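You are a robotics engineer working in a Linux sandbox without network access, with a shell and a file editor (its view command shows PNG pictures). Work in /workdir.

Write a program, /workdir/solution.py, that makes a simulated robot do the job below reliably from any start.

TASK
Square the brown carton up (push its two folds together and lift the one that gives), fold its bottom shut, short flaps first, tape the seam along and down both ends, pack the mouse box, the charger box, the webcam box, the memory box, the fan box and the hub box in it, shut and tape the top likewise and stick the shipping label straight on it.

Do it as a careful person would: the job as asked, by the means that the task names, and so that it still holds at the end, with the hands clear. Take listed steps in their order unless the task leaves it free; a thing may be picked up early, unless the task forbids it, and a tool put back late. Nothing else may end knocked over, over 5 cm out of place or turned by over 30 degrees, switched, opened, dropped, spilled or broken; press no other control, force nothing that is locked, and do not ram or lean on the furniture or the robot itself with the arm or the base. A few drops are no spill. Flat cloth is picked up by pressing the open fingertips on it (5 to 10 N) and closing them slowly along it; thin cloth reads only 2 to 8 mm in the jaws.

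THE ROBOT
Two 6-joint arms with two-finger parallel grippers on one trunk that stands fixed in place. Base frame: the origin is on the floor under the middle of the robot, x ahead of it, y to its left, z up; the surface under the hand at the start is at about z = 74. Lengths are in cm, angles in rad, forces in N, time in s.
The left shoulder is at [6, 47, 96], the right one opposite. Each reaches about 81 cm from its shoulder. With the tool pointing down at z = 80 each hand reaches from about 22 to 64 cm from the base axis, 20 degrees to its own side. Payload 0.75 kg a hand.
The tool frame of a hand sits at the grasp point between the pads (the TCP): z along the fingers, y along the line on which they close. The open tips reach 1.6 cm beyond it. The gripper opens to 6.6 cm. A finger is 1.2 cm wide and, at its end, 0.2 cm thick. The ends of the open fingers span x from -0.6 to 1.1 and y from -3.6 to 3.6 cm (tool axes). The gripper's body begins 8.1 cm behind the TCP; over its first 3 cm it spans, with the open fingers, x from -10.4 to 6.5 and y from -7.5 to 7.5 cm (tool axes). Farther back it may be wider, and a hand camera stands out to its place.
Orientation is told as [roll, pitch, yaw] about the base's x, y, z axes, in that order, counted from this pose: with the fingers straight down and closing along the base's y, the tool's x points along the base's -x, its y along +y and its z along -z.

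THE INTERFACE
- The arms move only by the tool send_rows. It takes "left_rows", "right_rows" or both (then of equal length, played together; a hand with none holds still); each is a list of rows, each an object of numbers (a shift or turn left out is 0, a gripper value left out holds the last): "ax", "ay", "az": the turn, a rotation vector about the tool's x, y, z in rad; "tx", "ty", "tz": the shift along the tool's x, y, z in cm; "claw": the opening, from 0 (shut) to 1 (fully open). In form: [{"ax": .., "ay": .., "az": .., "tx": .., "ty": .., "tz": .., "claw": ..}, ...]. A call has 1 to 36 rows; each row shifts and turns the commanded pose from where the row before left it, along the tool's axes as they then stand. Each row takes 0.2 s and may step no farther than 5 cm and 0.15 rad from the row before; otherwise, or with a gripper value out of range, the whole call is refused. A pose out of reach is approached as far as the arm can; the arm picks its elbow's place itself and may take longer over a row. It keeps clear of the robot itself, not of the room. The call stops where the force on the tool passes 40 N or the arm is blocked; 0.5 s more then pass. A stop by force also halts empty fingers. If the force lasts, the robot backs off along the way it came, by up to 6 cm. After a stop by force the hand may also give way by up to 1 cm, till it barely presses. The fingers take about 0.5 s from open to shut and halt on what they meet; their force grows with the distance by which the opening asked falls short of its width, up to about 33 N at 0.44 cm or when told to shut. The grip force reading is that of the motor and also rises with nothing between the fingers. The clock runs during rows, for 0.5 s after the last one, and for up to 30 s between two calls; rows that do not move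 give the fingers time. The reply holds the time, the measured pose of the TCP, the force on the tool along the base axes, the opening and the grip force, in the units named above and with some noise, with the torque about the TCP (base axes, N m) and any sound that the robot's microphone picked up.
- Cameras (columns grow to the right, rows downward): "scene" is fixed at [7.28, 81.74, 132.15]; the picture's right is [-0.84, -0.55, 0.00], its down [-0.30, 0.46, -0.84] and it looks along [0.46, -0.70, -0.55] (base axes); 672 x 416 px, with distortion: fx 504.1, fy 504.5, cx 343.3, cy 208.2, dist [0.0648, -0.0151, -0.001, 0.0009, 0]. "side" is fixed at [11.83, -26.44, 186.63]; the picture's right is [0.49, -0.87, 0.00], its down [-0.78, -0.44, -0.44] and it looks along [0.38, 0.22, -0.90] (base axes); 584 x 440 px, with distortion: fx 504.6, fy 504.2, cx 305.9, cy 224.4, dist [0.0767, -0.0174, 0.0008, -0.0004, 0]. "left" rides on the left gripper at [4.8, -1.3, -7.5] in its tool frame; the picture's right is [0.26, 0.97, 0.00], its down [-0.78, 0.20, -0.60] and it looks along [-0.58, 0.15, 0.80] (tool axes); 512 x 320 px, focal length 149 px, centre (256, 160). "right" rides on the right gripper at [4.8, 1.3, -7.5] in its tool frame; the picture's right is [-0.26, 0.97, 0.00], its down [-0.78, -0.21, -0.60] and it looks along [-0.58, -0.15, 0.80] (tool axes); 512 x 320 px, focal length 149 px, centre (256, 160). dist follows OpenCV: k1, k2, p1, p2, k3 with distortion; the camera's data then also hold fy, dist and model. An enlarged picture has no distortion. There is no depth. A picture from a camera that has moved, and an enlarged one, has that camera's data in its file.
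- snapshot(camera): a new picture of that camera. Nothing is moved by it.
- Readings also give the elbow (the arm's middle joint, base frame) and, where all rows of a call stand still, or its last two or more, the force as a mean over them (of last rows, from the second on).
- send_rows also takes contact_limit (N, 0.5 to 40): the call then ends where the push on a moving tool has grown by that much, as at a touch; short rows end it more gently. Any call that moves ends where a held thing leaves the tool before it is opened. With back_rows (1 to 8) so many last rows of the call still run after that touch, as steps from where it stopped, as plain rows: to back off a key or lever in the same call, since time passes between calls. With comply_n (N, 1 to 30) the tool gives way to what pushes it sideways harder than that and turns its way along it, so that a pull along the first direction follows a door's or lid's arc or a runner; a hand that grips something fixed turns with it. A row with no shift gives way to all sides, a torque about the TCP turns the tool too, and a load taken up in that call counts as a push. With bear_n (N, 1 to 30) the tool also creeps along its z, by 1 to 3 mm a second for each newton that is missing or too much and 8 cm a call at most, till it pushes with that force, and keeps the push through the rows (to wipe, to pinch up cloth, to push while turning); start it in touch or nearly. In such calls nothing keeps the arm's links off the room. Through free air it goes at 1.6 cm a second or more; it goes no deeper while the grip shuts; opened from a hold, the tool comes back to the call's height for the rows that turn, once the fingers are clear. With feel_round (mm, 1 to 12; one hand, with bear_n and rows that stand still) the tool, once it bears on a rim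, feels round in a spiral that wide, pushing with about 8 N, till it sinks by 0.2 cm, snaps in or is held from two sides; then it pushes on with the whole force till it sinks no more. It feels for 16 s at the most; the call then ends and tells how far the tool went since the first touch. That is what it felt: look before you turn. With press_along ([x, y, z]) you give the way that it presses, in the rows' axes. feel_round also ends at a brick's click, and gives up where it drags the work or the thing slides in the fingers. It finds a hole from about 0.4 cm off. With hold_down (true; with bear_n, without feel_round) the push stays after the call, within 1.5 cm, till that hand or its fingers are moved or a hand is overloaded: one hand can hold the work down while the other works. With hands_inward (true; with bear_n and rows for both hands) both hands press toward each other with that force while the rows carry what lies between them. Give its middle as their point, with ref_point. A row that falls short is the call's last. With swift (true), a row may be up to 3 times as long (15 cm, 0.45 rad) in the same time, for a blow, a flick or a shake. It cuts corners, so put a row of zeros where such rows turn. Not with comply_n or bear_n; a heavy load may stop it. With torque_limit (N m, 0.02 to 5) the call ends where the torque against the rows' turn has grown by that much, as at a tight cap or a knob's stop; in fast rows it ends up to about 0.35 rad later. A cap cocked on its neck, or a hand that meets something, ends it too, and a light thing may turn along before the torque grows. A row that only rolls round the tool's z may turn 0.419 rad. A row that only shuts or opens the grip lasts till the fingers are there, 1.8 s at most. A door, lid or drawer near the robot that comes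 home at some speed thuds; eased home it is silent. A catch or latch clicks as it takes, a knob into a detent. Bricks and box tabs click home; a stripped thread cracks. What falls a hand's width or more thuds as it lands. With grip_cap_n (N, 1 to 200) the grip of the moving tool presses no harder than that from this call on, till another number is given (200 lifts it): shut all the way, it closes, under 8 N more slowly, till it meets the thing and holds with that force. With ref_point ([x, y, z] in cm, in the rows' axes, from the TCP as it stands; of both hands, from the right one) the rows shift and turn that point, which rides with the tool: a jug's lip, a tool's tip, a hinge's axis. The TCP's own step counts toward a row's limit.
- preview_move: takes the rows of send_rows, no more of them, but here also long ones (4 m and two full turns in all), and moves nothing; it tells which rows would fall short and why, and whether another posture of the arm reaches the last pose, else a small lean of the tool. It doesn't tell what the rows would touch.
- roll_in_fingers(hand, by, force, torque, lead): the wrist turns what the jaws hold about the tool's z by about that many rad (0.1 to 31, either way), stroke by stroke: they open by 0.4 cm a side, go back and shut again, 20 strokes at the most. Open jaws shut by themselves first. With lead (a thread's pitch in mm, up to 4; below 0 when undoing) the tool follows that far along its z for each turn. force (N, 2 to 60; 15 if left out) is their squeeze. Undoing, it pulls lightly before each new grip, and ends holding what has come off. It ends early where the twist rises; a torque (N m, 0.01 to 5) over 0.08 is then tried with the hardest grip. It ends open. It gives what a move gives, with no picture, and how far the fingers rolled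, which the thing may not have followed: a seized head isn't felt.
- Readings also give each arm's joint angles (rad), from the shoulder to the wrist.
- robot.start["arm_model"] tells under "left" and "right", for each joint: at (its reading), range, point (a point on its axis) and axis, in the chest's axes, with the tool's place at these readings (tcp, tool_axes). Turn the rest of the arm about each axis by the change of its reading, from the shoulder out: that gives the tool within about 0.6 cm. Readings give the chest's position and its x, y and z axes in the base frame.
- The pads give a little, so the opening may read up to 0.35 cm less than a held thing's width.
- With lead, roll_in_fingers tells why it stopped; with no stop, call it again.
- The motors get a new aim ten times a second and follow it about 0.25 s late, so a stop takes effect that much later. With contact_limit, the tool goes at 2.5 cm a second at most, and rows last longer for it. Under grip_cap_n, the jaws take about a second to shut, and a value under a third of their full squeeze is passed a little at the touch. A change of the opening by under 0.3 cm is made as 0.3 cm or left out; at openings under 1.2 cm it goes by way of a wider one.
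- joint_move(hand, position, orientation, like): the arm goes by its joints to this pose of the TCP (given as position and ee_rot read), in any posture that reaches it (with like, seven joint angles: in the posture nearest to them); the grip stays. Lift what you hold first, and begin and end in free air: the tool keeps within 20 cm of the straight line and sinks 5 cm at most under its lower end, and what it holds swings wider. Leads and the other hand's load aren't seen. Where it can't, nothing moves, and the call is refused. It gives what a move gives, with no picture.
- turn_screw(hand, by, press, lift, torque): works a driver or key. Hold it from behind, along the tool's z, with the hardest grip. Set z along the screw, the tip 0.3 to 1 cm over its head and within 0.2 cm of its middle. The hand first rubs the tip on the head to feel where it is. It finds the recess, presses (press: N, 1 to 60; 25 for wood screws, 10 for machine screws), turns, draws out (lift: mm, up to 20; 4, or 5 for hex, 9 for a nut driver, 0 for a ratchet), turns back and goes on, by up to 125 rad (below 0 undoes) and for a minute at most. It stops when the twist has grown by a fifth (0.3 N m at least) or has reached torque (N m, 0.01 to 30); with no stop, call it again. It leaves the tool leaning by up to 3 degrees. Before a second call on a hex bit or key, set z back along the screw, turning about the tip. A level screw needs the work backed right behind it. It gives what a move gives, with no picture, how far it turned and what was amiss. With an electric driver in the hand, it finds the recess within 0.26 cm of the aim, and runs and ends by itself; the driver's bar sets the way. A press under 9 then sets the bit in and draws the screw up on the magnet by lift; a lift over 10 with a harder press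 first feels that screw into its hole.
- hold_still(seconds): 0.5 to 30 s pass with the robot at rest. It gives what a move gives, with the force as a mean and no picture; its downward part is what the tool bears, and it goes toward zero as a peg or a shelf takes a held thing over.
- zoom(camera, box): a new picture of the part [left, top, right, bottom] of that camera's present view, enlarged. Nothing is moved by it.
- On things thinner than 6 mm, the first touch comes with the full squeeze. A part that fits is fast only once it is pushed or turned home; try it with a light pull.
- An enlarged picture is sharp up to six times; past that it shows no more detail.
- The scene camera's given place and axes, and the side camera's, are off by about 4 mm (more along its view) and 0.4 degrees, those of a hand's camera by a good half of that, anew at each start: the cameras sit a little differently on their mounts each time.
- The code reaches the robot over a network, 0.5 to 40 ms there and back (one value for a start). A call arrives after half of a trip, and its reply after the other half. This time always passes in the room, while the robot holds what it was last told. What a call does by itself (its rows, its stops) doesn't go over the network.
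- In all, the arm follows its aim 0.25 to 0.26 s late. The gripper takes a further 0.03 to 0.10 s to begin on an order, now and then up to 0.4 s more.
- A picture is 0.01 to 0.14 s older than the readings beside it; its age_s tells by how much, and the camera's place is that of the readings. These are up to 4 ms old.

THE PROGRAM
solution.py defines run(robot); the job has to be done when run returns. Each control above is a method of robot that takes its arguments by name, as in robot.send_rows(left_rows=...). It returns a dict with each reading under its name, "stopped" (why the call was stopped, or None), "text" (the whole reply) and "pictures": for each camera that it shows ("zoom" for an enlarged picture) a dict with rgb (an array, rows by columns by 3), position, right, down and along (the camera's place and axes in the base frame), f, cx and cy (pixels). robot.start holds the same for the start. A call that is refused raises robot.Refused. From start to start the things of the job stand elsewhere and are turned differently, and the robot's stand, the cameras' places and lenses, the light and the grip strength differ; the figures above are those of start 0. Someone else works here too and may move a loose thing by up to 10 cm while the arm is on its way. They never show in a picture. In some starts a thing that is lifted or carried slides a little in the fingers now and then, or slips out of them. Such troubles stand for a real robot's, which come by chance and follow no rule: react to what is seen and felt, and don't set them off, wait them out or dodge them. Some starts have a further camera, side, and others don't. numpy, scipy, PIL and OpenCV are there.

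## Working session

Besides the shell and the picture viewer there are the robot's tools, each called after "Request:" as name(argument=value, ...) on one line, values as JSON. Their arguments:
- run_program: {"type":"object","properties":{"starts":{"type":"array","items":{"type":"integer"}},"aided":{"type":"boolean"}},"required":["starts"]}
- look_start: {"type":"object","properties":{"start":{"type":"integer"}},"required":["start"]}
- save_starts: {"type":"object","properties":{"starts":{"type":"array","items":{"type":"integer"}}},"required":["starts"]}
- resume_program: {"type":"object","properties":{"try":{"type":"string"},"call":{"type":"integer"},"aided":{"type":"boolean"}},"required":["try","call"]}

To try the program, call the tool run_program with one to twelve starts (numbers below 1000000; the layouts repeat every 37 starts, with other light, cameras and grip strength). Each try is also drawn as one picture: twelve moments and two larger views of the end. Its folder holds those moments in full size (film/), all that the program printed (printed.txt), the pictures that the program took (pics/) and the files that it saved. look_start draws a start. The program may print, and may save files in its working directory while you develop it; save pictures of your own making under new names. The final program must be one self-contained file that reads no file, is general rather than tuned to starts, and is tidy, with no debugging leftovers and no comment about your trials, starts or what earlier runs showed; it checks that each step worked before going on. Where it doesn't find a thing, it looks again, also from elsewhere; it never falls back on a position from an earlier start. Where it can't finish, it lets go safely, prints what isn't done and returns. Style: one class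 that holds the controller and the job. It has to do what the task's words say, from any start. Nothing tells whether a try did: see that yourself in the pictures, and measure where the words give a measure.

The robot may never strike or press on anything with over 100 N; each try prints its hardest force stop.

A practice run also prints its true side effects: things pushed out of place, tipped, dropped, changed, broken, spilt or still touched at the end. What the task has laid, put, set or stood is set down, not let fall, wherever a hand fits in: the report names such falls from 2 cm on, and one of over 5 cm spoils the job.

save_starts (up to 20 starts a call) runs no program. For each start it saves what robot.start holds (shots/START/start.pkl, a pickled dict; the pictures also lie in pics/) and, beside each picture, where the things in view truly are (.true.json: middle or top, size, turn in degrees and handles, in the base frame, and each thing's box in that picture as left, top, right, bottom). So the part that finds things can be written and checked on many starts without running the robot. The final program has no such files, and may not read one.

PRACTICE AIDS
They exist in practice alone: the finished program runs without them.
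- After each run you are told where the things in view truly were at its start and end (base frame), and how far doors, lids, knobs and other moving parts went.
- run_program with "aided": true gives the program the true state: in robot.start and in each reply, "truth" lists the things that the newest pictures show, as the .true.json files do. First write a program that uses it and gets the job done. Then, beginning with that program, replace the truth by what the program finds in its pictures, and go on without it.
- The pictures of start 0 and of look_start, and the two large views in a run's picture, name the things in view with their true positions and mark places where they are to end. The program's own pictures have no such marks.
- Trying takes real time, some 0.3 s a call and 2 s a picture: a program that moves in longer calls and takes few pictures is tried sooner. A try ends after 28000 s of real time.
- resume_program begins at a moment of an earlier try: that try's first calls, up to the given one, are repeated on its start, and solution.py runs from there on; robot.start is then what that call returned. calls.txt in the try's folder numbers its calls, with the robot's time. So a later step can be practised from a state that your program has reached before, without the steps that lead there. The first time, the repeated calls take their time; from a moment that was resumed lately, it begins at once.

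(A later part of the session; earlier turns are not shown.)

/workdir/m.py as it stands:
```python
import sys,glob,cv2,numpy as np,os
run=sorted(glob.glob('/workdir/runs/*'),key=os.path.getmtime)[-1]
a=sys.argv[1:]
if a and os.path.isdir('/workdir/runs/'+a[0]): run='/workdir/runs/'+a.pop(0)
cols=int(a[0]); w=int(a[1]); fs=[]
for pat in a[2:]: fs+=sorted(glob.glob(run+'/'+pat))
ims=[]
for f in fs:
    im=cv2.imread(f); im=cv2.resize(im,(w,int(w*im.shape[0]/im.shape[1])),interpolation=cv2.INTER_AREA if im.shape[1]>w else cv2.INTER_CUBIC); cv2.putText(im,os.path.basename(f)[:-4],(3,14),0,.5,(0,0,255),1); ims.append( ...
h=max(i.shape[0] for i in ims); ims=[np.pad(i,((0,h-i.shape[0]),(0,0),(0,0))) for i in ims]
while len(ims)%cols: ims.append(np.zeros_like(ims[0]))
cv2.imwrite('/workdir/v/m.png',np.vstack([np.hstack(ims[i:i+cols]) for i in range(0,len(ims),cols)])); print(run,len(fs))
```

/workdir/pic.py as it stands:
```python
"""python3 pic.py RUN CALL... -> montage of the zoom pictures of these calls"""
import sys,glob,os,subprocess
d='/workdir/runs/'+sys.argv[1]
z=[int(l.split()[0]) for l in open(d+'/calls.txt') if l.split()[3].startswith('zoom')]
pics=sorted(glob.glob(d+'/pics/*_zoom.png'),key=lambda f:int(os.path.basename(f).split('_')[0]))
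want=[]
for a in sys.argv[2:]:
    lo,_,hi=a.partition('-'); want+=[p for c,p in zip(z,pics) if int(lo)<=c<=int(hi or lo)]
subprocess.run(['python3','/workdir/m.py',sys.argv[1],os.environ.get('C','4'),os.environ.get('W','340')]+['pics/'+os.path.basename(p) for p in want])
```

View /workdir/v/m.png

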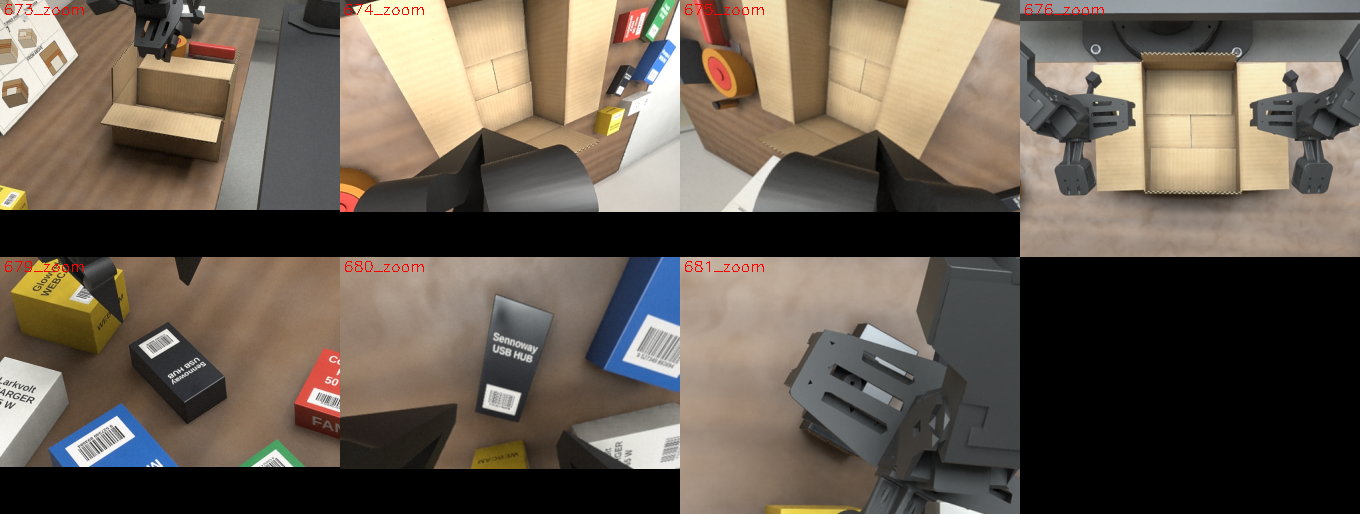

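```bash
cd /workdir && python3 pic.py 147_start518 555-590 && sed -n 330,660p p/g_job.py
```

```text
/workdir/runs/147_start518 17

            start = self.hover('carton', {hand: [shifted(pose, 5 * UP), pose] for hand, pose in touches.items()}, 3)
            self.move(at(1.5, start), 10)
            self.move(at(-.7, start), 3)
            self.move(at(-.7, *frames), 4)
            self.move(at(5, frames[-1]), 4)
            self.things['carton'].pose = frames[-1]
            self.find('carton', hands)
        raise RuntimeError('the flat carton does not come along')

    def break_open(self):
        """Pushes the two folds together and lifts the right one, then brings the carton nearer to the right arm."""
        runs = {LEFT: [at_fold(1, -12.5, 7, .35), at_fold(1, -11, .2, .35)],
                RIGHT: [at_fold(-1, 28.5, 7, .55), at_fold(-1, 28.5, .1, .55), under_wall(75)]}
        frame = self.hover('carton', runs, FULL_OPENING)
        self.move({LEFT: [at_fold(1, -12.5, 1, .35)], RIGHT: [at_fold(-1, 28.5, 1, .55)]}, 8, frame)
        self.settle(*HANDS)
        self.move({LEFT: [at_fold(1, -12.3, .3, .35), at_fold(1, -11.2, .35, .35)],
                   RIGHT: [at_fold(-1, 28.1, .4, .55), at_fold(-1, 26.1, .45, .55)]}, 2, frame)
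        lift = [at_fold(-1, 25.2, 1.8, .55), at_fold(-1, 24.4, 3.6, .6), under_wall(18, 15.5, 2.2)]
        self.move({RIGHT: lift}, 2, frame)
        rise = (25, 15, 1.9), (35, 14.5, 1.3), (45, 14, .9), (55, 14, .6), (65, 14, .6), (78, 14, .6)
        backing = (.5, .35), (.75, .35), (1.2, .35), (1.7, .35), (1.85, .47), (2, .7)
        self.move({LEFT: [at_fold(1, -11, *step) for step in backing],
                   RIGHT: [under_wall(*step) for step in rise]}, 4, frame)
        frame = shifted(frame, min(0, self.stand_place[1] + 11 - frame[0][1]) * ACROSS)
        self.move({LEFT: [at_fold(1, -11, *backing[-1])], RIGHT: [under_wall(*rise[-1])]}, 4, frame)
        self.wait(3)
        self.move({RIGHT: [under_wall(angle, 14) for angle in (60, 45, 30, 21)]}, 5, frame)
        self.move({LEFT: [at_fold(1, -14, 5, .6), at_fold(1, -16, 14, .5)]}, 10, frame)
        carton = self.things['carton']
        carton.pose, carton.angles[0] = frame, min(carton.angles[0], np.radians(58))
        if self.find('carton', HANDS, [0]).angles[0] > np.radians(78):
            raise RuntimeError('neither fold gives')

    def bend_past_square(self, push):
        """Pins the lying carton down, and holds its wall at this angle till the creases have set."""
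        frame = self.hover('carton', {LEFT: [pinning(8, 3.6), pinning(0)]}, 0)
        self.move({LEFT: [pinning(4, 2.5), pinning(2, .6)]}, 8, frame)
        self.settle(LEFT, within=.3)
        self.move({LEFT: [pinning(1.3), pinning(-.2)]}, 3, frame)
        angles = np.linspace(80 - np.degrees(self.things['carton'].angles[0]), push, 16)
        sweep = [under_wall(angles[0], 18)] + [under_wall(angle) for angle in angles]
        self.approach(RIGHT, sweep, frame, FULL_OPENING)
        self.move({RIGHT: sweep}, 8, frame)
        self.wait(10)
        self.move({RIGHT: [under_wall(angle) for angle in np.linspace(push, 60, 10)]}, 8, frame)
        self.move({LEFT: [pinning(2), pinning(6, 3.6), pinning(20, 3.6)],
                   RIGHT: [under_wall(55, radius) for radius in (14, 17, 22)]}, 8, frame)
        self.things['carton'].angles[0] = 0

    def square_up(self):
        if self.things['carton'].angles[0] > np.radians(78):
            self.drag_carton()
        self.break_open()
        push = 142.
        for _ in range(5):
            self.bend_past_square(push)
            carton = self.find('carton', [RIGHT], [0])
            if carton.angles[0] < np.radians(2.5):
                place, axes = compose(carton.pose, lying_middle(carton.angles[0]))
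                self.things['carton'] = thing('tube', place, 0, carton.angles, axes)
                return
            if carton.angles[0] > np.radians(20):
                break
            push += min(np.degrees(carton.angles[0]), 6)
        raise RuntimeError('the carton does not stay square')

    # ------------------------------------------------------------ folding

    def pinch(self, hand):
        """Takes the tube by the flap of its left wall."""
        side = SIDE[hand]
        frame = self.hover('carton', {hand: [pinching(side, 5.5), pinching(side)]}, 5)
        self.move({hand: [pinching(side, 3)]}, 10, frame)
        self.settle(hand)
        self.move({hand: [pinching(side)]}, 6, frame)
        self.grip_flap(hand)

    def grip_flap(self, hand):
        self.grip(hand, 0)
        if not .1 < self.width(hand) < .6:
            raise RuntimeError('the flap is not in the fingers')
        self.hold(hand, 'carton')

    def let_go_of_flap(self, hand):
        self.release(hand, 4.6)
        self.move({hand: [compose(self.aim(hand), (-6 * UP, np.eye(3)))]}, 10)

    def carry_tube(self, hand, poses):
        self.move({hand: [compose(pose, pinching(SIDE[hand])) for pose in poses[:-1]]}, 8)
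        self.move({hand: [compose(poses[-1], pinching(SIDE[hand]))]}, 4)

    def stand_up(self):
        self.park(LEFT)
        self.pinch(RIGHT)
        place, axes = self.things['carton'].pose
        standing = self.stand_place + (TABLE + REST_HEIGHT['tube'] + .1) * UP, turn(-UP * SQUARE)
        halfway = at_height((place + standing[0]) / 2, 92), axes @ turn(-.5 * AHEAD)
        self.carry_tube(RIGHT, [(place + 4 * UP, axes), halfway, shifted(standing, 4 * UP), standing])
        self.let_go_of_flap(RIGHT)
        self.things['carton'].pose = shifted(standing, -.1 * UP)
        self.find('carton', [RIGHT], [0])

    def fold_short_flap(self, hand):
        """Bends a short flap of the tube in, so far that it stays shut, while the other hand holds the tube."""
        side, index = SIDE[hand], 2 if hand == LEFT else 1
        out = -side * AHEAD
        start = shifted(at_short_corner(side, 0, 6.8, 6.55), 1.5 * out)
        for push in 161, 165, 168:
            sweep = [at_short_corner(side, *step) for step in ((50, 6.3), (70, 5.5), (90,), (115,), (135,), (push,))]
            frame = self.things['carton'].pose
            self.approach(hand, [shifted(start, 6 * UP + 1.5 * out), start] + sweep, frame, 0)
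            self.move({hand: [start]}, 12, frame)
            self.settle(hand)
            self.move({hand: [at_short_corner(side, angle, 6.8, 6.55) for angle in (0, 25)]}, 3, frame)
            self.move({hand: sweep}, 8, frame)
            self.wait(16)
            self.move({hand: [at_short_corner(side, *step) for step in ((120,), (90,), (40,), (15, 12))]}, 10, frame)
            self.things['carton'].angles[index] = np.radians(87)
            if self.find('carton', [hand], [0, index]).angles[index] > np.radians(82):
                return
        raise RuntimeError('a short flap does not stay down')

    def fold_bottom_short_flaps(self):
        self.pinch(RIGHT)
        self.fold_short_flap(LEFT)
        self.let_go_of_flap(RIGHT)
        self.park(RIGHT)
        self.pinch(LEFT)
        self.fold_short_flap(RIGHT)
        self.park(RIGHT)
        place = self.things['carton'].pose[0]
        poses = [(place + 1.5 * UP, turn(UP * np.radians(yaw))) for yaw in (-90, -60, -30, 0)]
        end = at_height(self.tape_place, TABLE + REST_HEIGHT['tube']), poses[-1][1]
        self.carry_tube(LEFT, poses + [shifted(end, 1.5 * UP), end])
        self.let_go_of_flap(LEFT)
        self.things['carton'].pose = self.carton_home = end
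        self.find('carton', [LEFT], [0])

    def close_long_flaps(self):
        """Folds the long flaps down from both sides; the left hand stays across the seam."""
        runs = {}
        for hand, side in SIDE.items():
            if self.things['carton'].angles[3:].max() < -.5:
                runs[hand] = [shifted(at_long_edge(side, -90), 3 * side * ACROSS + rise * UP) for rise in (9, 0)]
                runs[hand] += [at_long_edge(side, angle) for angle in range(-90, 1, 15)]
            else:
                runs[hand] = [shifted(folding_long_flap(side, 0), vec(0, out * side, rise))
                              for out, rise in ((4, 8), (1.5, .5))]
            runs[hand] += [folding_long_flap(side, angle) for angle in (5, 15, 30, 45, 60, 75, 90)]
        frame = self.hover('carton', runs, 0)
        self.move({hand: run[1:2] for hand, run in runs.items()}, 10, frame)
        self.settle(*HANDS)
        self.move({hand: run[2:] for hand, run in runs.items()}, 4.5, frame)
        self.things['carton'].angles[1:] = SQUARE
        frame = self.find('carton', HANDS).pose
        self.move({RIGHT: runs[RIGHT][-1:]}, 3, frame)
        self.move({LEFT: [behind_long_flap(1, 90, radius, -.3) for radius in (7.2, 9.2)]}, 3, frame)
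        self.move({LEFT: [behind_long_flap(1, 90, 9.2, down) for down in (.3, 2.3)],
                   RIGHT: [behind_long_flap(-1, 90, radius, down) for radius, down in ((4.3, -.6), (3, -2))]}, 3, frame)
        self.move({RIGHT: [behind_long_flap(-1, 90, -7.5, -8)]}, 15, frame)
        if not self.tape_on_seam:
            self.check_seam()

    def check_seam(self):
        """Makes sure that the right hand sees the dark line where the long flaps meet."""
        place, axes = self.find('carton', [RIGHT], [0]).pose
        points = place + grid(LID * UP, 9.5, 4, .1)[:, ::10] @ axes.T
        for view in self.look(place + LID * UP, 16, [RIGHT], fixed=False):
            seen = in_sight(view, points.reshape(-1, 3)).reshape(points.shape[:2]).all(0)
            shades = sample(view.shades.mean(2), project(view, points))
            darkness = cv2.morphologyEx(shades, cv2.MORPH_BLACKHAT, np.ones((15, 1), 'u1')).max(0)
            if seen.any() and np.median(darkness[seen]) < .1:
                raise RuntimeError('the long flaps do not shut')

    def clamp_and_turn(self, start, end, height):
        """Takes the carton between the fingertips of both hands and tips it a quarter turn toward the robot."""
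        def both(*steps):
            return {hand: [clamping(side, *step) for step in steps] for hand, side in SIDE.items()}

        self.move(both((start, SQUARE, 2.5), (start, SQUARE, 1)))
        self.settle(*HANDS)
        self.move(both((start, SQUARE, -.6)), 3)
        self.move(both((at_height(start, height), SQUARE, -.6), (at_height(end, height), 0, -.6)), 8)
        self.move(both((end, 0, -.6)), 5)
        self.move(both((end, 0, 2)), 4)

    def turn_over(self):
        grip, crate = vec(2, 0, .7), at_height(self.packing_place, TABLE + REST_HEIGHT['crate'])
        steps = (grip + 10 * UP, SQUARE, 5), (grip, SQUARE, 0), (grip, 0, 0)
        runs = {hand: [clamping(side, *step) for step in steps] for hand, side in SIDE.items()}
        frame, self.carton_home = self.hover('carton', runs, 5.3), None
        halfway = at_height(crate - 2.5 * AHEAD, 87.2)
        self.clamp_and_turn(compose(frame, (grip, np.eye(3)))[0], halfway, 95)
        again = halfway + 3.9 * AHEAD
        self.move({hand: [clamping(side, again + rise * UP, roll, 2.5) for roll, rise in ((0, 3), (SQUARE, 3))]
                   for hand, side in SIDE.items()})
        end = crate + vec(-2, 0, 3.3)
        self.clamp_and_turn(again, end, 92)
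        self.move({hand: [clamping(side, end + 16 * UP, 0, 8)] for hand, side in SIDE.items()})
        self.things['carton'] = thing('crate', crate, 0, np.zeros(5))
        self.carton_home, self.tape_on_seam = self.things['carton'].pose, False
        self.find('carton', HANDS)

    def bend_flaps(self, pose_at, angles, seconds, leave):
        """Bends two opposite flaps of the open carton with both hands, and holds them till they have set."""
        runs = {hand: [shifted(pose_at(side, angles[0]), 7 * UP)] + [pose_at(side, angle) for angle in angles]
                for hand, side in SIDE.items()}
        frame = self.hover('carton', runs, 0)
        self.move({hand: run[1:2] for hand, run in runs.items()}, 12, frame)
        self.settle(*HANDS)
        self.move({hand: run[2:] for hand, run in runs.items()}, 6, frame)
        self.wait(seconds)
        self.move({hand: [pose_at(side, angle) for angle in leave] + [shifted(pose_at(side, leave[-1] * .75), 8 * UP)]
                   for hand, side in SIDE.items()}, 8, frame)

    def spread_long_flaps(self):
        self.bend_flaps(inside_long_flap, np.linspace(15, -150, 12), 4, (-110, -85, -60))
        self.things['carton'].angles[3:] = -SQUARE
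        if self.find('carton', HANDS, [3, 4]).angles[3:].max() > np.radians(-70):
            raise RuntimeError('a long flap does not stay out')

    def fold_top_short_flaps(self):
        for push in 150, 154:
            self.bend_flaps(at_short_middle, np.linspace(-15, push, 9), 18, (85, 60))
            self.things['carton'].angles[1:3] = np.radians(87)
            if self.find('carton', HANDS, [1, 2]).angles[1:3].min() > np.radians(82):
                return
        raise RuntimeError('a short flap does not stay down')

    def shove_to_tape_place(self):
        self.park(RIGHT)
        frame = self.hover('carton', {LEFT: [shifted(shoving(12), 12 * UP), shoving(12), shoving(-10)]}, FULL_OPENING)
        end = vec(frame[0][0], self.tape_place[1], frame[0][2]), np.eye(3)
        self.move({LEFT: [shoving(12), shoving(1)]}, 10, frame)
        self.settle(LEFT)
        self.move({LEFT: [compose(frame, shoving(0)), compose(end, shoving(0))]}, 4)
        self.move({LEFT: [shoving(12), shifted(shoving(12), 12 * UP)]}, 10, end)
        self.things['carton'].pose, self.carton_home = end, (at_height(self.tape_place, end[0][2]), end[1])
        self.find('carton', [LEFT])

    # ------------------------------------------------------------ tape and label

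    def hanging_place(self):
        return compose((self.tape_place + vec(0, -20, 93), np.eye(3)), rolling(9, 0, 10))

    def rearing_way(self, homes, order):
        """The way of the held gun up from its place (order 1) or down to it (-1).

        It is the one that has most room and does not overtax the shoulder, at the first place that has any.
        """
        others, at_handle = np.vstack([PLATFORM, self.solids('gun')]), inverse(self.arm[RIGHT].grasp)
        points = np.vstack([lattice(shape('gun', ())[0], 3), hand_points(at_handle, 2)])

        def way_along(home, swing, length, angle):
            """From that swing on, it swings no more than the wrist needs."""
            way, pull = [home], -length * mix(AHEAD, ACROSS, angle)
            for share, rise in (.2, 0), (.4, 0), (.6, 0), (.8, 0), (1, 0), (1, 4), (1, 9):
                for swing in np.arange(swing, 2, .1):
                    pose = compose(home, reared(share * pull + rise * UP, 1.1 * share + .015 * rise, swing))
                    if backward(RIGHT, compose(pose, at_handle), self.error[RIGHT], margin=.1) is not None:
                        break
                way.append(pose)
            return way + [self.hanging_place()]

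        def merit(way):
            tools = [compose(pose, at_handle) for pose in way]
            if not self.track(RIGHT, filled(tools[::order]), self.arm[RIGHT].wish):
                return -99
            levers = [norm((np.array([place - WRIST_TO_TOOL * axes[:, 2], place]) - SHOULDER[RIGHT])[:, :2])
                      for place, axes in tools]
            room = min(gap_between(place + points @ axes.T, others) for place, axes in filled(way)[2:])
            return min(room, 2) - .3 * max(0, np.max(np.dot(levers, (1.53, .85))) - 125)

        for home in homes:
            pulls = itertools.product((0, -.15, -.3), (14, 18, 22, 26, 30), (0, .15, -.15, .3, .45))
            way = max((way_along(home, *pull) for pull in pulls), key=merit)
            if merit(way) > -99:
                return way[::order]
        raise RuntimeError('there is no way for the tape gun')

    def grip_gun(self, load):
        left_at = self.things['gun'].pose
        frame = self.close_in(RIGHT, 'gun', AT_HANDLE, ROUND_HANDLE, 5)
        if norm(frame[0] - left_at[0]) > 2.5:
            self.gun_home = frame
        self.move({RIGHT: [AT_HANDLE]}, 6, frame)
        self.settle(RIGHT, within=.3)
        self.grip(RIGHT, 0)
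        self.handle_width = self.width(RIGHT)
        if abs(self.handle_width - 2.1) > .3:
            raise RuntimeError('the tape gun is not in the fingers')
        self.hold(RIGHT, 'gun', load)
        self.gun_hangs = False

    def let_go_of_gun(self, pose):
        self.release(RIGHT, ROUND_HANDLE)
        self.things['gun'].pose = pose
        self.move({RIGHT: [shifted(self.aim(RIGHT), 12 * UP)]})
        self.find('gun', [RIGHT])

    def slide_gun_home(self):
        """Lines the gun up behind its place and slides it there."""
        for _ in range(3):
            if apart(self.things['gun'].pose, self.gun_home) < 1:
                return
            self.grip_gun(0)
            (place, axes), (home, home_axes) = self.things['gun'].pose, self.gun_home
            lined_up = turn(UP * (heading(home_axes[:, 0]) - heading(axes[:, 0]))) @ axes
            way = [(vec(x, home[1], place[2]), lined_up) for x in (min(place[0], home[0]), home[0])]
            self.move_gun(way + [self.gun_home], 4)
            self.let_go_of_gun(self.gun_home)
        if apart(self.things['gun'].pose, self.gun_home) > 2:
            raise RuntimeError('the tape gun does not come to its place')

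    def take_gun(self):
        """Takes the gun by its handle, rears it up on its tip and lifts it, so that it hangs from the fingers."""
        self.grip_gun(4.4)
        tools = [self.holding(RIGHT, pose) for pose in self.rearing_way([self.things['gun'].pose], 1)]
        self.move({RIGHT: tools[1:-3]}, 8)
        self.check_hold_on_gun()
        self.move({RIGHT: tools[-3:]}, 8)
        self.gun_hangs = True

    def move_gun(self, poses, speed, frame=(np.zeros(3), np.eye(3))):
        self.move({RIGHT: [self.holding(RIGHT, pose) for pose in poses]}, speed, frame)

    def gauge_gun(self, side=-1):
        """Looks how the gun sits.
```

View /workdir/v/m.png

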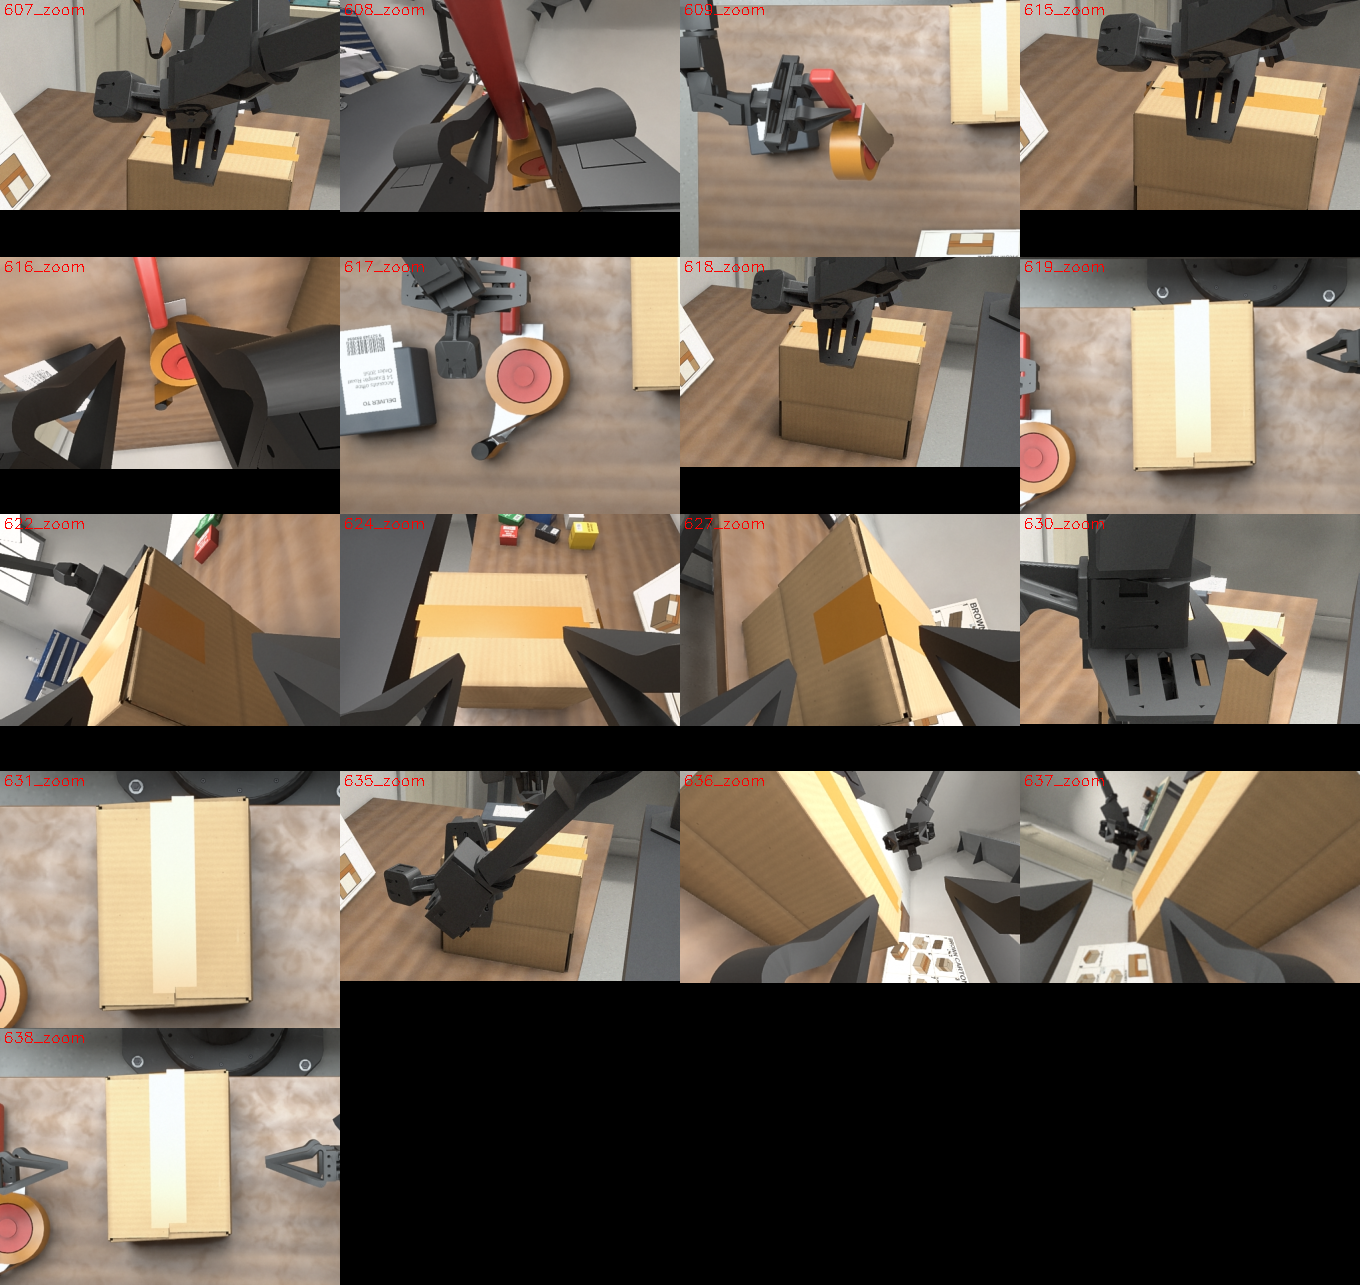

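```bash
cd /workdir && sed -n 235,275p runs/147_start514/calls.txt | cut -c1-220; python3 pic.py 147_start514 236-280; sed -n 660,970p p/g_job.py
```

```text
235 348.5 s send_rows
236 350.1 s send_rows
237 351.0 s send_rows
238 358.6 s send_rows
239 369.1 s hold_still
240 373.5 s send_rows
241 377.1 s send_rows
242 377.1 s zoom
243 377.2 s zoom
244 377.2 s zoom
245 379.3 s send_rows
246 380.5 s joint_move
247 385.5 s send_rows
248 394.0 s send_rows
249 394.0 s zoom
250 394.1 s zoom
251 394.1 s zoom
252 396.0 s send_rows
253 396.9 s send_rows
254 398.1 s send_rows
255 399.6 s send_rows
256 404.8 s send_rows
257 406.7 s send_rows
258 408.3 s send_rows
259 410.4 s send_rows
260 412.0 s send_rows
261 413.5 s send_rows
262 415.1 s send_rows
263 417.2 s send_rows
264 419.0 s send_rows
265 419.8 s joint_move
266 423.9 s send_rows
267 424.7 s joint_move
268 424.8 s zoom
269 424.8 s zoom
270 433.6 s zoom
271 433.6 s zoom
272 436.6 s zoom
273 436.7 s zoom
274 436.8 s zoom
275 436.8 s zoom
/workdir/runs/147_start514 17

        It has twisted away from the end that it last pressed on, by as much as the jaws have opened.
        """
        arm = self.arm[RIGHT]
        twist = np.interp(self.width(RIGHT) - self.handle_width, (0, .23, .45, .7, 1.1),
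                          np.radians((0, 10, 17, 24, 32)))
        arm.grasp = compose((0 * UP, turn(UP * (-side * twist - heading(-arm.grasp[1][:, 0])))), arm.grasp)
        self.things['gun'].pose = compose(self.at(RIGHT), arm.grasp)
        self.gauge(RIGHT, vec(1, .15, .5, .04, .12, .04))

    def check_hold_on_gun(self):
        self.gauge_gun()
        if inverse(self.arm[RIGHT].grasp)[0][2] > 1.1:
            raise RuntimeError('the tape gun has slid toward the fingertips')

    def put_gun_back(self):
        """Lays the gun down at its place, or a little short of that if it has slid too far in the fingers."""
        if self.gun_hangs:
            self.move_gun([self.hanging_place()], 10)
            self.gauge_gun()
        way = self.rearing_way([compose(self.gun_home, (-short * AHEAD, np.eye(3))) for short in (0, 2, 4)], -1)
        nearest, self.gun_hangs = np.argmin([apart(pose, self.things['gun'].pose) for pose in way]), False
        self.move_gun(way[nearest:], 8)
        self.let_go_of_gun(way[-1])

    def roll(self, speed, *steps):
        """Moves the hanging gun along the seam, as little askew as the wrist allows."""
        frame = self.things['carton'].pose
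        for skew in np.arange(.05, .5, .02):
            tools = [self.holding(RIGHT, compose(frame, rolling(*step, skew))) for step in steps]
            margin = np.interp(skew, (.05, .09, .2), (.13, .07, .03))
            to_spare = backward(RIGHT, tools[-1], self.error[RIGHT], self.arm[RIGHT].wish, margin) is not None
            if to_spare and self.track(RIGHT, filled([self.aim(RIGHT)] + tools)[1:], self.arm[RIGHT].wish):
                break
        self.move({RIGHT: tools}, speed)

    def roller_height(self):
        return compose(self.things['gun'].pose, (ROLLER, np.eye(3)))[0][2] - self.things['carton'].pose[0][2] - LID

    def feel_roller(self):
        """While the roller bears on the lid, learns how far the gun has slid through the fingers."""
        arm = self.arm[RIGHT]
        arm.grasp = compose(arm.grasp, ((self.roller_height() - 1.2) * AHEAD, np.eye(3)))

    def tape_end(self, side, tilt, torque):
        """Rolls the tape up the far end (side 1) or down the near one.

        A straight grip gives way before the roller presses enough, so the hand turns on till the handle jams in it.
        """
        heights = [-4.6, -1.25] if side > 0 else [-1.25, -4.85]
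        self.roll(6, (13.3 * side, -3.3 - .8 * side, tilt))
        self.settle(RIGHT, within=.35)
        free, inward = self.aim(RIGHT), -side * self.things['carton'].pose[1][:, 0]
        rest, twist = self.reading['right_torque'][1], 0
        self.move({RIGHT: [shifted(free, 1.4 * inward)]}, 5)
        for _ in range(3):
            rise = (self.aim(RIGHT)[0] - free[0]) * UP
            while (lacking := torque - side * (rest - self.reading['right_torque'][1])) > .06:
                twist += np.clip(.2 * lacking, .035, .15)
                if twist > .65:
                    raise RuntimeError('the roller finds no hold on the end of the carton')
                pressed = shifted(free, rise + (1.4 + twist) * inward)
                self.move({RIGHT: [compose(pressed, (0 * UP, turn(UP * side * twist)))]}, 5)
            self.gauge_gun(side)
            for height in heights:
                way = height - self.roller_height()
                self.move({RIGHT: [shifted(self.aim(RIGHT), (way + np.clip(way, -.2, .2)) * UP)]}, 1.2)
            if len(re.findall(r'\brip\b', self.reading['text'])) >= 2:
                break
            heights, torque = [height + .2 * np.sign(height + 2.5) for height in heights], torque + .1
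        self.move({RIGHT: [lifted(free, self.aim(RIGHT)[0][2] + 2.5 - side)]}, 6)
        self.gauge_gun(side)

    def check_tape(self):
        """Makes sure that the seam and both ends are more orange than the card beside them.

        The tape glares in some views, so the best view of each place counts.
        """
        frame, solids = self.things['carton'].pose, self.solids()
        path = [((side * 11.4, 0, LID - down), side * AHEAD) for side in (1, -1) for down in (1.2, 2.7, 4.3)]
        path += [((along, 0, LID + .1), UP) for along in np.linspace(-9, 9, 11)]
        middles, normals = np.transpose(path, (1, 0, 2)) @ frame[1].T
        points = frame[0] + middles[:, None] + np.outer((-1.2, 1.2, -5, 5), frame[1][:, 1])
        self.park(LEFT)
        far, near = ([(side * out, across, LID + rise) for out in (23, 19) for across in (-8, -12, -16)
                      for rise in (4, 8, 12, 16)]
                     for side in (1, -1))
        above = [(along, across, LID + rise) for rise in (16, 20) for across in (-13, -9) for along in (0, -5)]
        views = [view for eyes, point, radius in ((far, points[1], 8), (above, points[11], 13), (near, points[4], 8))
                 for view in self.peer(RIGHT, frame[0] + np.dot(eyes, frame[1].T), point.mean(0), radius)]
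        self.park(RIGHT)
        excess = np.full(len(path), -9.)
        for view in views + self.look(frame[0] + LID * UP, 14):
            seen = in_sight(view, (points + .3 * normals[:, None]).reshape(-1, 3), solids).reshape(-1, 4)
            seen &= (unit(view.pose[0] - points) * normals[:, None]).sum(2) > .2
            saturation = np.ma.array(sample(balanced(view)[1], project(view, points)), mask=~seen)
            excess = np.maximum(excess, (saturation[:, :2].mean(1) - saturation[:, 2:].mean(1)).filled(-9))
        far_end, near_end, seam = excess[1:3].max(), excess[4:6].max(), np.median(excess[6:])
        if min(excess[excess > -9].min(initial=1), far_end, near_end, seam) < .05:
            raise RuntimeError('the tape does not run all along the seam and down both ends')

    def run_tape(self):
        """Runs the tape up the far end, along the seam and down the near end."""
        self.roll(10, (13.3, 3, 10))
        self.check_hold_on_gun()
        self.find('carton')
        self.tape_end(1, 8, 1.1)
        self.roll(5, (13, 3, 10), (10, 3, 10))
        for height in .5, -.3:
            self.roll(2.5, (10, height, 10))
            self.feel_roller()
        self.roll(3, (10, -.6, 10), (5, -.6, 10))
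        self.tape_on_seam, frame = True, self.find('carton').pose
        self.move({LEFT: [leaning(1, vec(-2, across, LID + rise))
                          for across, rise in ((-1.3, 1.5), (5.5, 1.5), (5.5, -2))]}, 7, frame)
        self.roll(4, (-10.7, -.6, 10))
        self.feel_roller()
        self.roll(3, (-11, 1.5, 10), (-14, 1.5, 15))
        self.roll(8, (-14, .5, 35))
        self.tape_end(-1, 60, .87)
        self.roll(6, (-16, -2, 40), (-17, 9, 20))
        self.tape_cut = True
        self.move({LEFT: [leaning(1, vec(-2, 16, LID + 8))]}, 15, frame)
        self.move_gun([shifted(rolling(-8, 12, -40), -16 * ACROSS)], 15, frame)

    def tape_seam(self):
        if not self.tape_cut:
            self.close_long_flaps()
            self.take_gun()
            self.run_tape()
            self.put_gun_back()
        self.slide_gun_home()
        self.find('carton')
        self.tape_cut = False
        self.check_tape()

    def take_label(self):
        """Takes the label by its free end and draws it off, with the hand swung so that it can go on to the carton."""
        feeder = self.things['feeder'].pose
        onward = compose(inverse(feeder), self.things['carton'].pose)

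        def way(swing):
            laying = [compose(onward, at_label(point, swing)) for point in LAYING]
            return [at_label(point, swing) for point in PEELING] + laying

        def merit(swing):
            run = [compose(feeder, pose) for pose in way(swing)]
            room = gap_between(hand_points(run[1], 3), np.vstack([PLATFORM, self.solids('feeder')]))
            return min(1.5, room) + min(1, 4 * min(self.leeway(RIGHT, run)))

        self.park(LEFT)
        swing = max((-.5, .5, -.25, .25, -.75, .75, 0), key=merit)
        peel = way(swing)[:len(PEELING)]
        feeder = self.hover('feeder', {RIGHT: way(swing)}, 3)
        self.move({RIGHT: peel[1:2]}, 10, feeder)
        self.settle(RIGHT)
        self.move({RIGHT: peel[2:3]}, 5, feeder)
        self.settle(RIGHT, within=.15)
        self.grip(RIGHT, 0)
        self.label_swing = swing
        self.move({RIGHT: peel[3:]}, 3, feeder)

    def peel_label(self):
        if self.label_swing is None:
            self.take_label()
        left_behind = self.spot('feeder', self.things['feeder'], self.look(self.things['feeder'].pose[0], 12))
        if left_behind and left_behind.colour > .45:
            self.label_swing = None
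            raise RuntimeError('the label is still on its feeder')

    def lay_label(self):
        """Lays the label beside the tape from its far edge on; the left hand holds it while the right one lets go."""
        frame = self.find('carton').pose
        lay = [at_label(point, self.label_swing) for point in LAYING]
        hold = [leaning(1, LABEL_EDGE + vec(-2.5, 1, rise), .7) for rise in (7, 2, -.8)]
        direct = filled([self.aim(RIGHT)] + [compose(frame, pose) for pose in lay])
        if not self.track(RIGHT, direct, self.arm[RIGHT].wish):
            self.approach(RIGHT, lay, frame)
        self.move({RIGHT: lay[:2]}, 10, frame)
        self.settle(RIGHT, within=.15)
        self.move({RIGHT: lay[2:]}, 3, frame)
        self.approach(LEFT, hold, frame, 0)
        self.move({LEFT: hold[1:]}, 5, frame)
        self.grip(RIGHT, 1.3)
        self.move({RIGHT: [shifted(lay[-1], way) for way in (vec(-3, 0, .3), vec(-5, 0, 8))]}, 4, frame)
        self.move({LEFT: hold[:1]}, 8, frame)
        self.park(LEFT)

    def press_label(self):
        dabs = [fingertips(LABEL_EDGE + vec(along, 0, rise), mix(-UP, AHEAD, .5), -AHEAD)
                for along in np.linspace(-.7, -10.7, 9) for rise in (1, -.5, 1)]
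        frame = self.hover('carton', {RIGHT: [shifted(dabs[0], 4 * UP)] + dabs}, 4)
        self.move({RIGHT: dabs[:1]}, 8, frame)
        self.move({RIGHT: dabs[1:]}, 3, frame)
        self.move({RIGHT: [shifted(dabs[-1], 6 * UP)]}, 8, frame)
        place, axes = compose(self.find('carton').pose, (LABEL_EDGE - LABEL[0] / 2 * AHEAD, np.eye(3)))
        eyes = [place + (along, across, rise) for rise in (18, 22) for across in (-7, -3) for along in (0, -5)]
        views = self.peer(RIGHT, eyes, place, 11)
        self.park(RIGHT)
        label = self.spot('label', thing('label', place, axes=axes), views + self.look(place, 11))
        if not label or norm(turn_of(label.pose[1] @ axes.T)) > .15:
            raise RuntimeError('the label does not lie straight on the carton')

    # ------------------------------------------------------------ the whole job

    def steps(self):
        return [('find the things', self.survey),
                ('make room', self.make_room),
                ('square the carton up', self.square_up),
                ('stand it up', self.stand_up),
                ('fold the short bottom flaps', self.fold_bottom_short_flaps),
                ('shut and tape the bottom', self.tape_seam),
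                ('turn the carton over', self.turn_over),
                ('spread its long flaps', self.spread_long_flaps),
                *((f'pack the {name} box', functools.partial(self.pack, name)) for name in PACKING),
                ('fold the short top flaps', self.fold_top_short_flaps),
                ('push the carton to the tape gun', self.shove_to_tape_place),
                ('shut and tape the top', self.tape_seam),
                ('peel the label off', self.peel_label),
                ('lay it on the carton', self.lay_label),
                ('press it down', self.press_label),
                ('take the hands away', functools.partial(self.park, *HANDS))]

    def back_off(self, hand):
        """Stops pressing on what the hand may touch, and draws it back: along its fingers if it can, then upward."""
        if norm(self.lag(hand)) > .6:
            self.move({hand: [shifted(self.aim(hand), min(2 * norm(self.lag(hand)), 4) * unit(self.lag(hand)))]}, 6)
        for rise in 0, 4:
            pose = self.aim(hand)
            for way in rise * UP - 5 * pose[1][:, 2], 3 * UP - 3 * pose[1][:, 2], 5 * UP:
                if self.track(hand, straight(pose, shifted(pose, way), 4), self.arm[hand].wish):
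                    self.move({hand: [shifted(pose, way)]}, 6)
                    break

    def free_hand(self, hand):
        """Puts down what the hand holds, or looks where it has fallen, and draws the hand back."""
        name, width = self.arm[hand].held, self.width(hand)
        if name == 'gun' and width > 1.5:
            if self.gun_hangs:
                self.back_off(hand)
            return self.put_gun_back()
        if name in BOXES and width > 1.5:
            self.back_off(hand)
            return self.set_box_down(hand)
        if name == 'carton' and width > .1:
            lowest = corners(solids_of(self.things[name]))[..., 2].min()
            self.move({hand: [shifted(self.aim(hand), (TABLE - lowest) * UP)]}, 4)
        if name or width > .1:
            self.release(hand, min(FULL_OPENING, width + 1.5))
        self.back_off(hand)
        if name not in (None, 'carton'):
            self.find_fallen(name, hand)

    def fetch_carton(self):
        """Slides a carton that has been pushed aside back to its place, if one of its flaps can be taken."""
        carton, home = self.things['carton'], self.carton_home
        others = np.vstack([TABLE_TOP, PLATFORM, self.solids('carton')])
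        for lean, index, hand, flip in itertools.product((0, .45, -.45, .85, -.85), range(1, 5), HANDS, (1, -1)):
            clear, grasp = (round_flap(index, carton.angles, lean, flip, back) for back in (6, 0))
            run = [clear, grasp] + [compose(inverse(carton.pose), compose(home, pose)) for pose in (grasp, clear)]
            poses = [compose(carton.pose, pose) for pose in run]
            points = np.array([hand_points(pose, 3) for pose in poses])
            room = min(gap_between(np.vstack(points), others), gap_between(np.vstack(points[:2]), solids_of(carton)))
            if room > .6 and self.posture(hand, poses) is not None:
                frame = self.hover('carton', {hand: run}, 3)
                self.move({hand: [grasp]}, 4, frame)
                self.grip_flap(hand)
                self.move({hand: [self.holding(hand, home)]}, 4)
                self.let_go_of_flap(hand)
                self.find('carton', [hand], [index])
                return self.park(hand)

    def recover(self):
        """Takes the hands away and looks at the carton anew; long flaps that are not taped have sprung up."""
        for hand in LEFT, RIGHT:
            self.free_hand(hand)
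        self.park(*HANDS)
        if not self.gun_home:
            return
        carton = self.things['carton']
        if not self.tape_on_seam:
            carton.angles[3:] = np.minimum(carton.angles[3:], .7)
        loose = [0] if carton.kind == 'lying' else () if self.tape_on_seam else range(1, 5)
        place, axes = self.find('carton', loose=loose).pose
        if self.carton_home and (norm(place - self.carton_home[0]) > 2.5 or not -.06 < heading(axes[:, 0]) < .09):
            self.fetch_carton()
        for name in [name for name, item in self.things.items() if upset(item) and not self.in_carton(name)]:
            self.lay_flat(name)
        self.slide_gun_home()
        self.park(RIGHT)

    def attempt(self, *actions):
        """Whether the actions went through."""
        try:
            for action in actions:
                action()
        except Exception as trouble:
            print('Trouble:', trouble)
            return False
        return True

    def work(self):
        steps = self.steps()
        for done, (_, step) in enumerate(steps):
            if not self.attempt(step) and not any(self.attempt(self.recover, step) for _ in range(RETRIES)):
                self.attempt(self.recover)
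                return print('Not done:', '; '.join(title for title, _ in steps[done:]))


def run(robot):
    Packer(robot).work()
```

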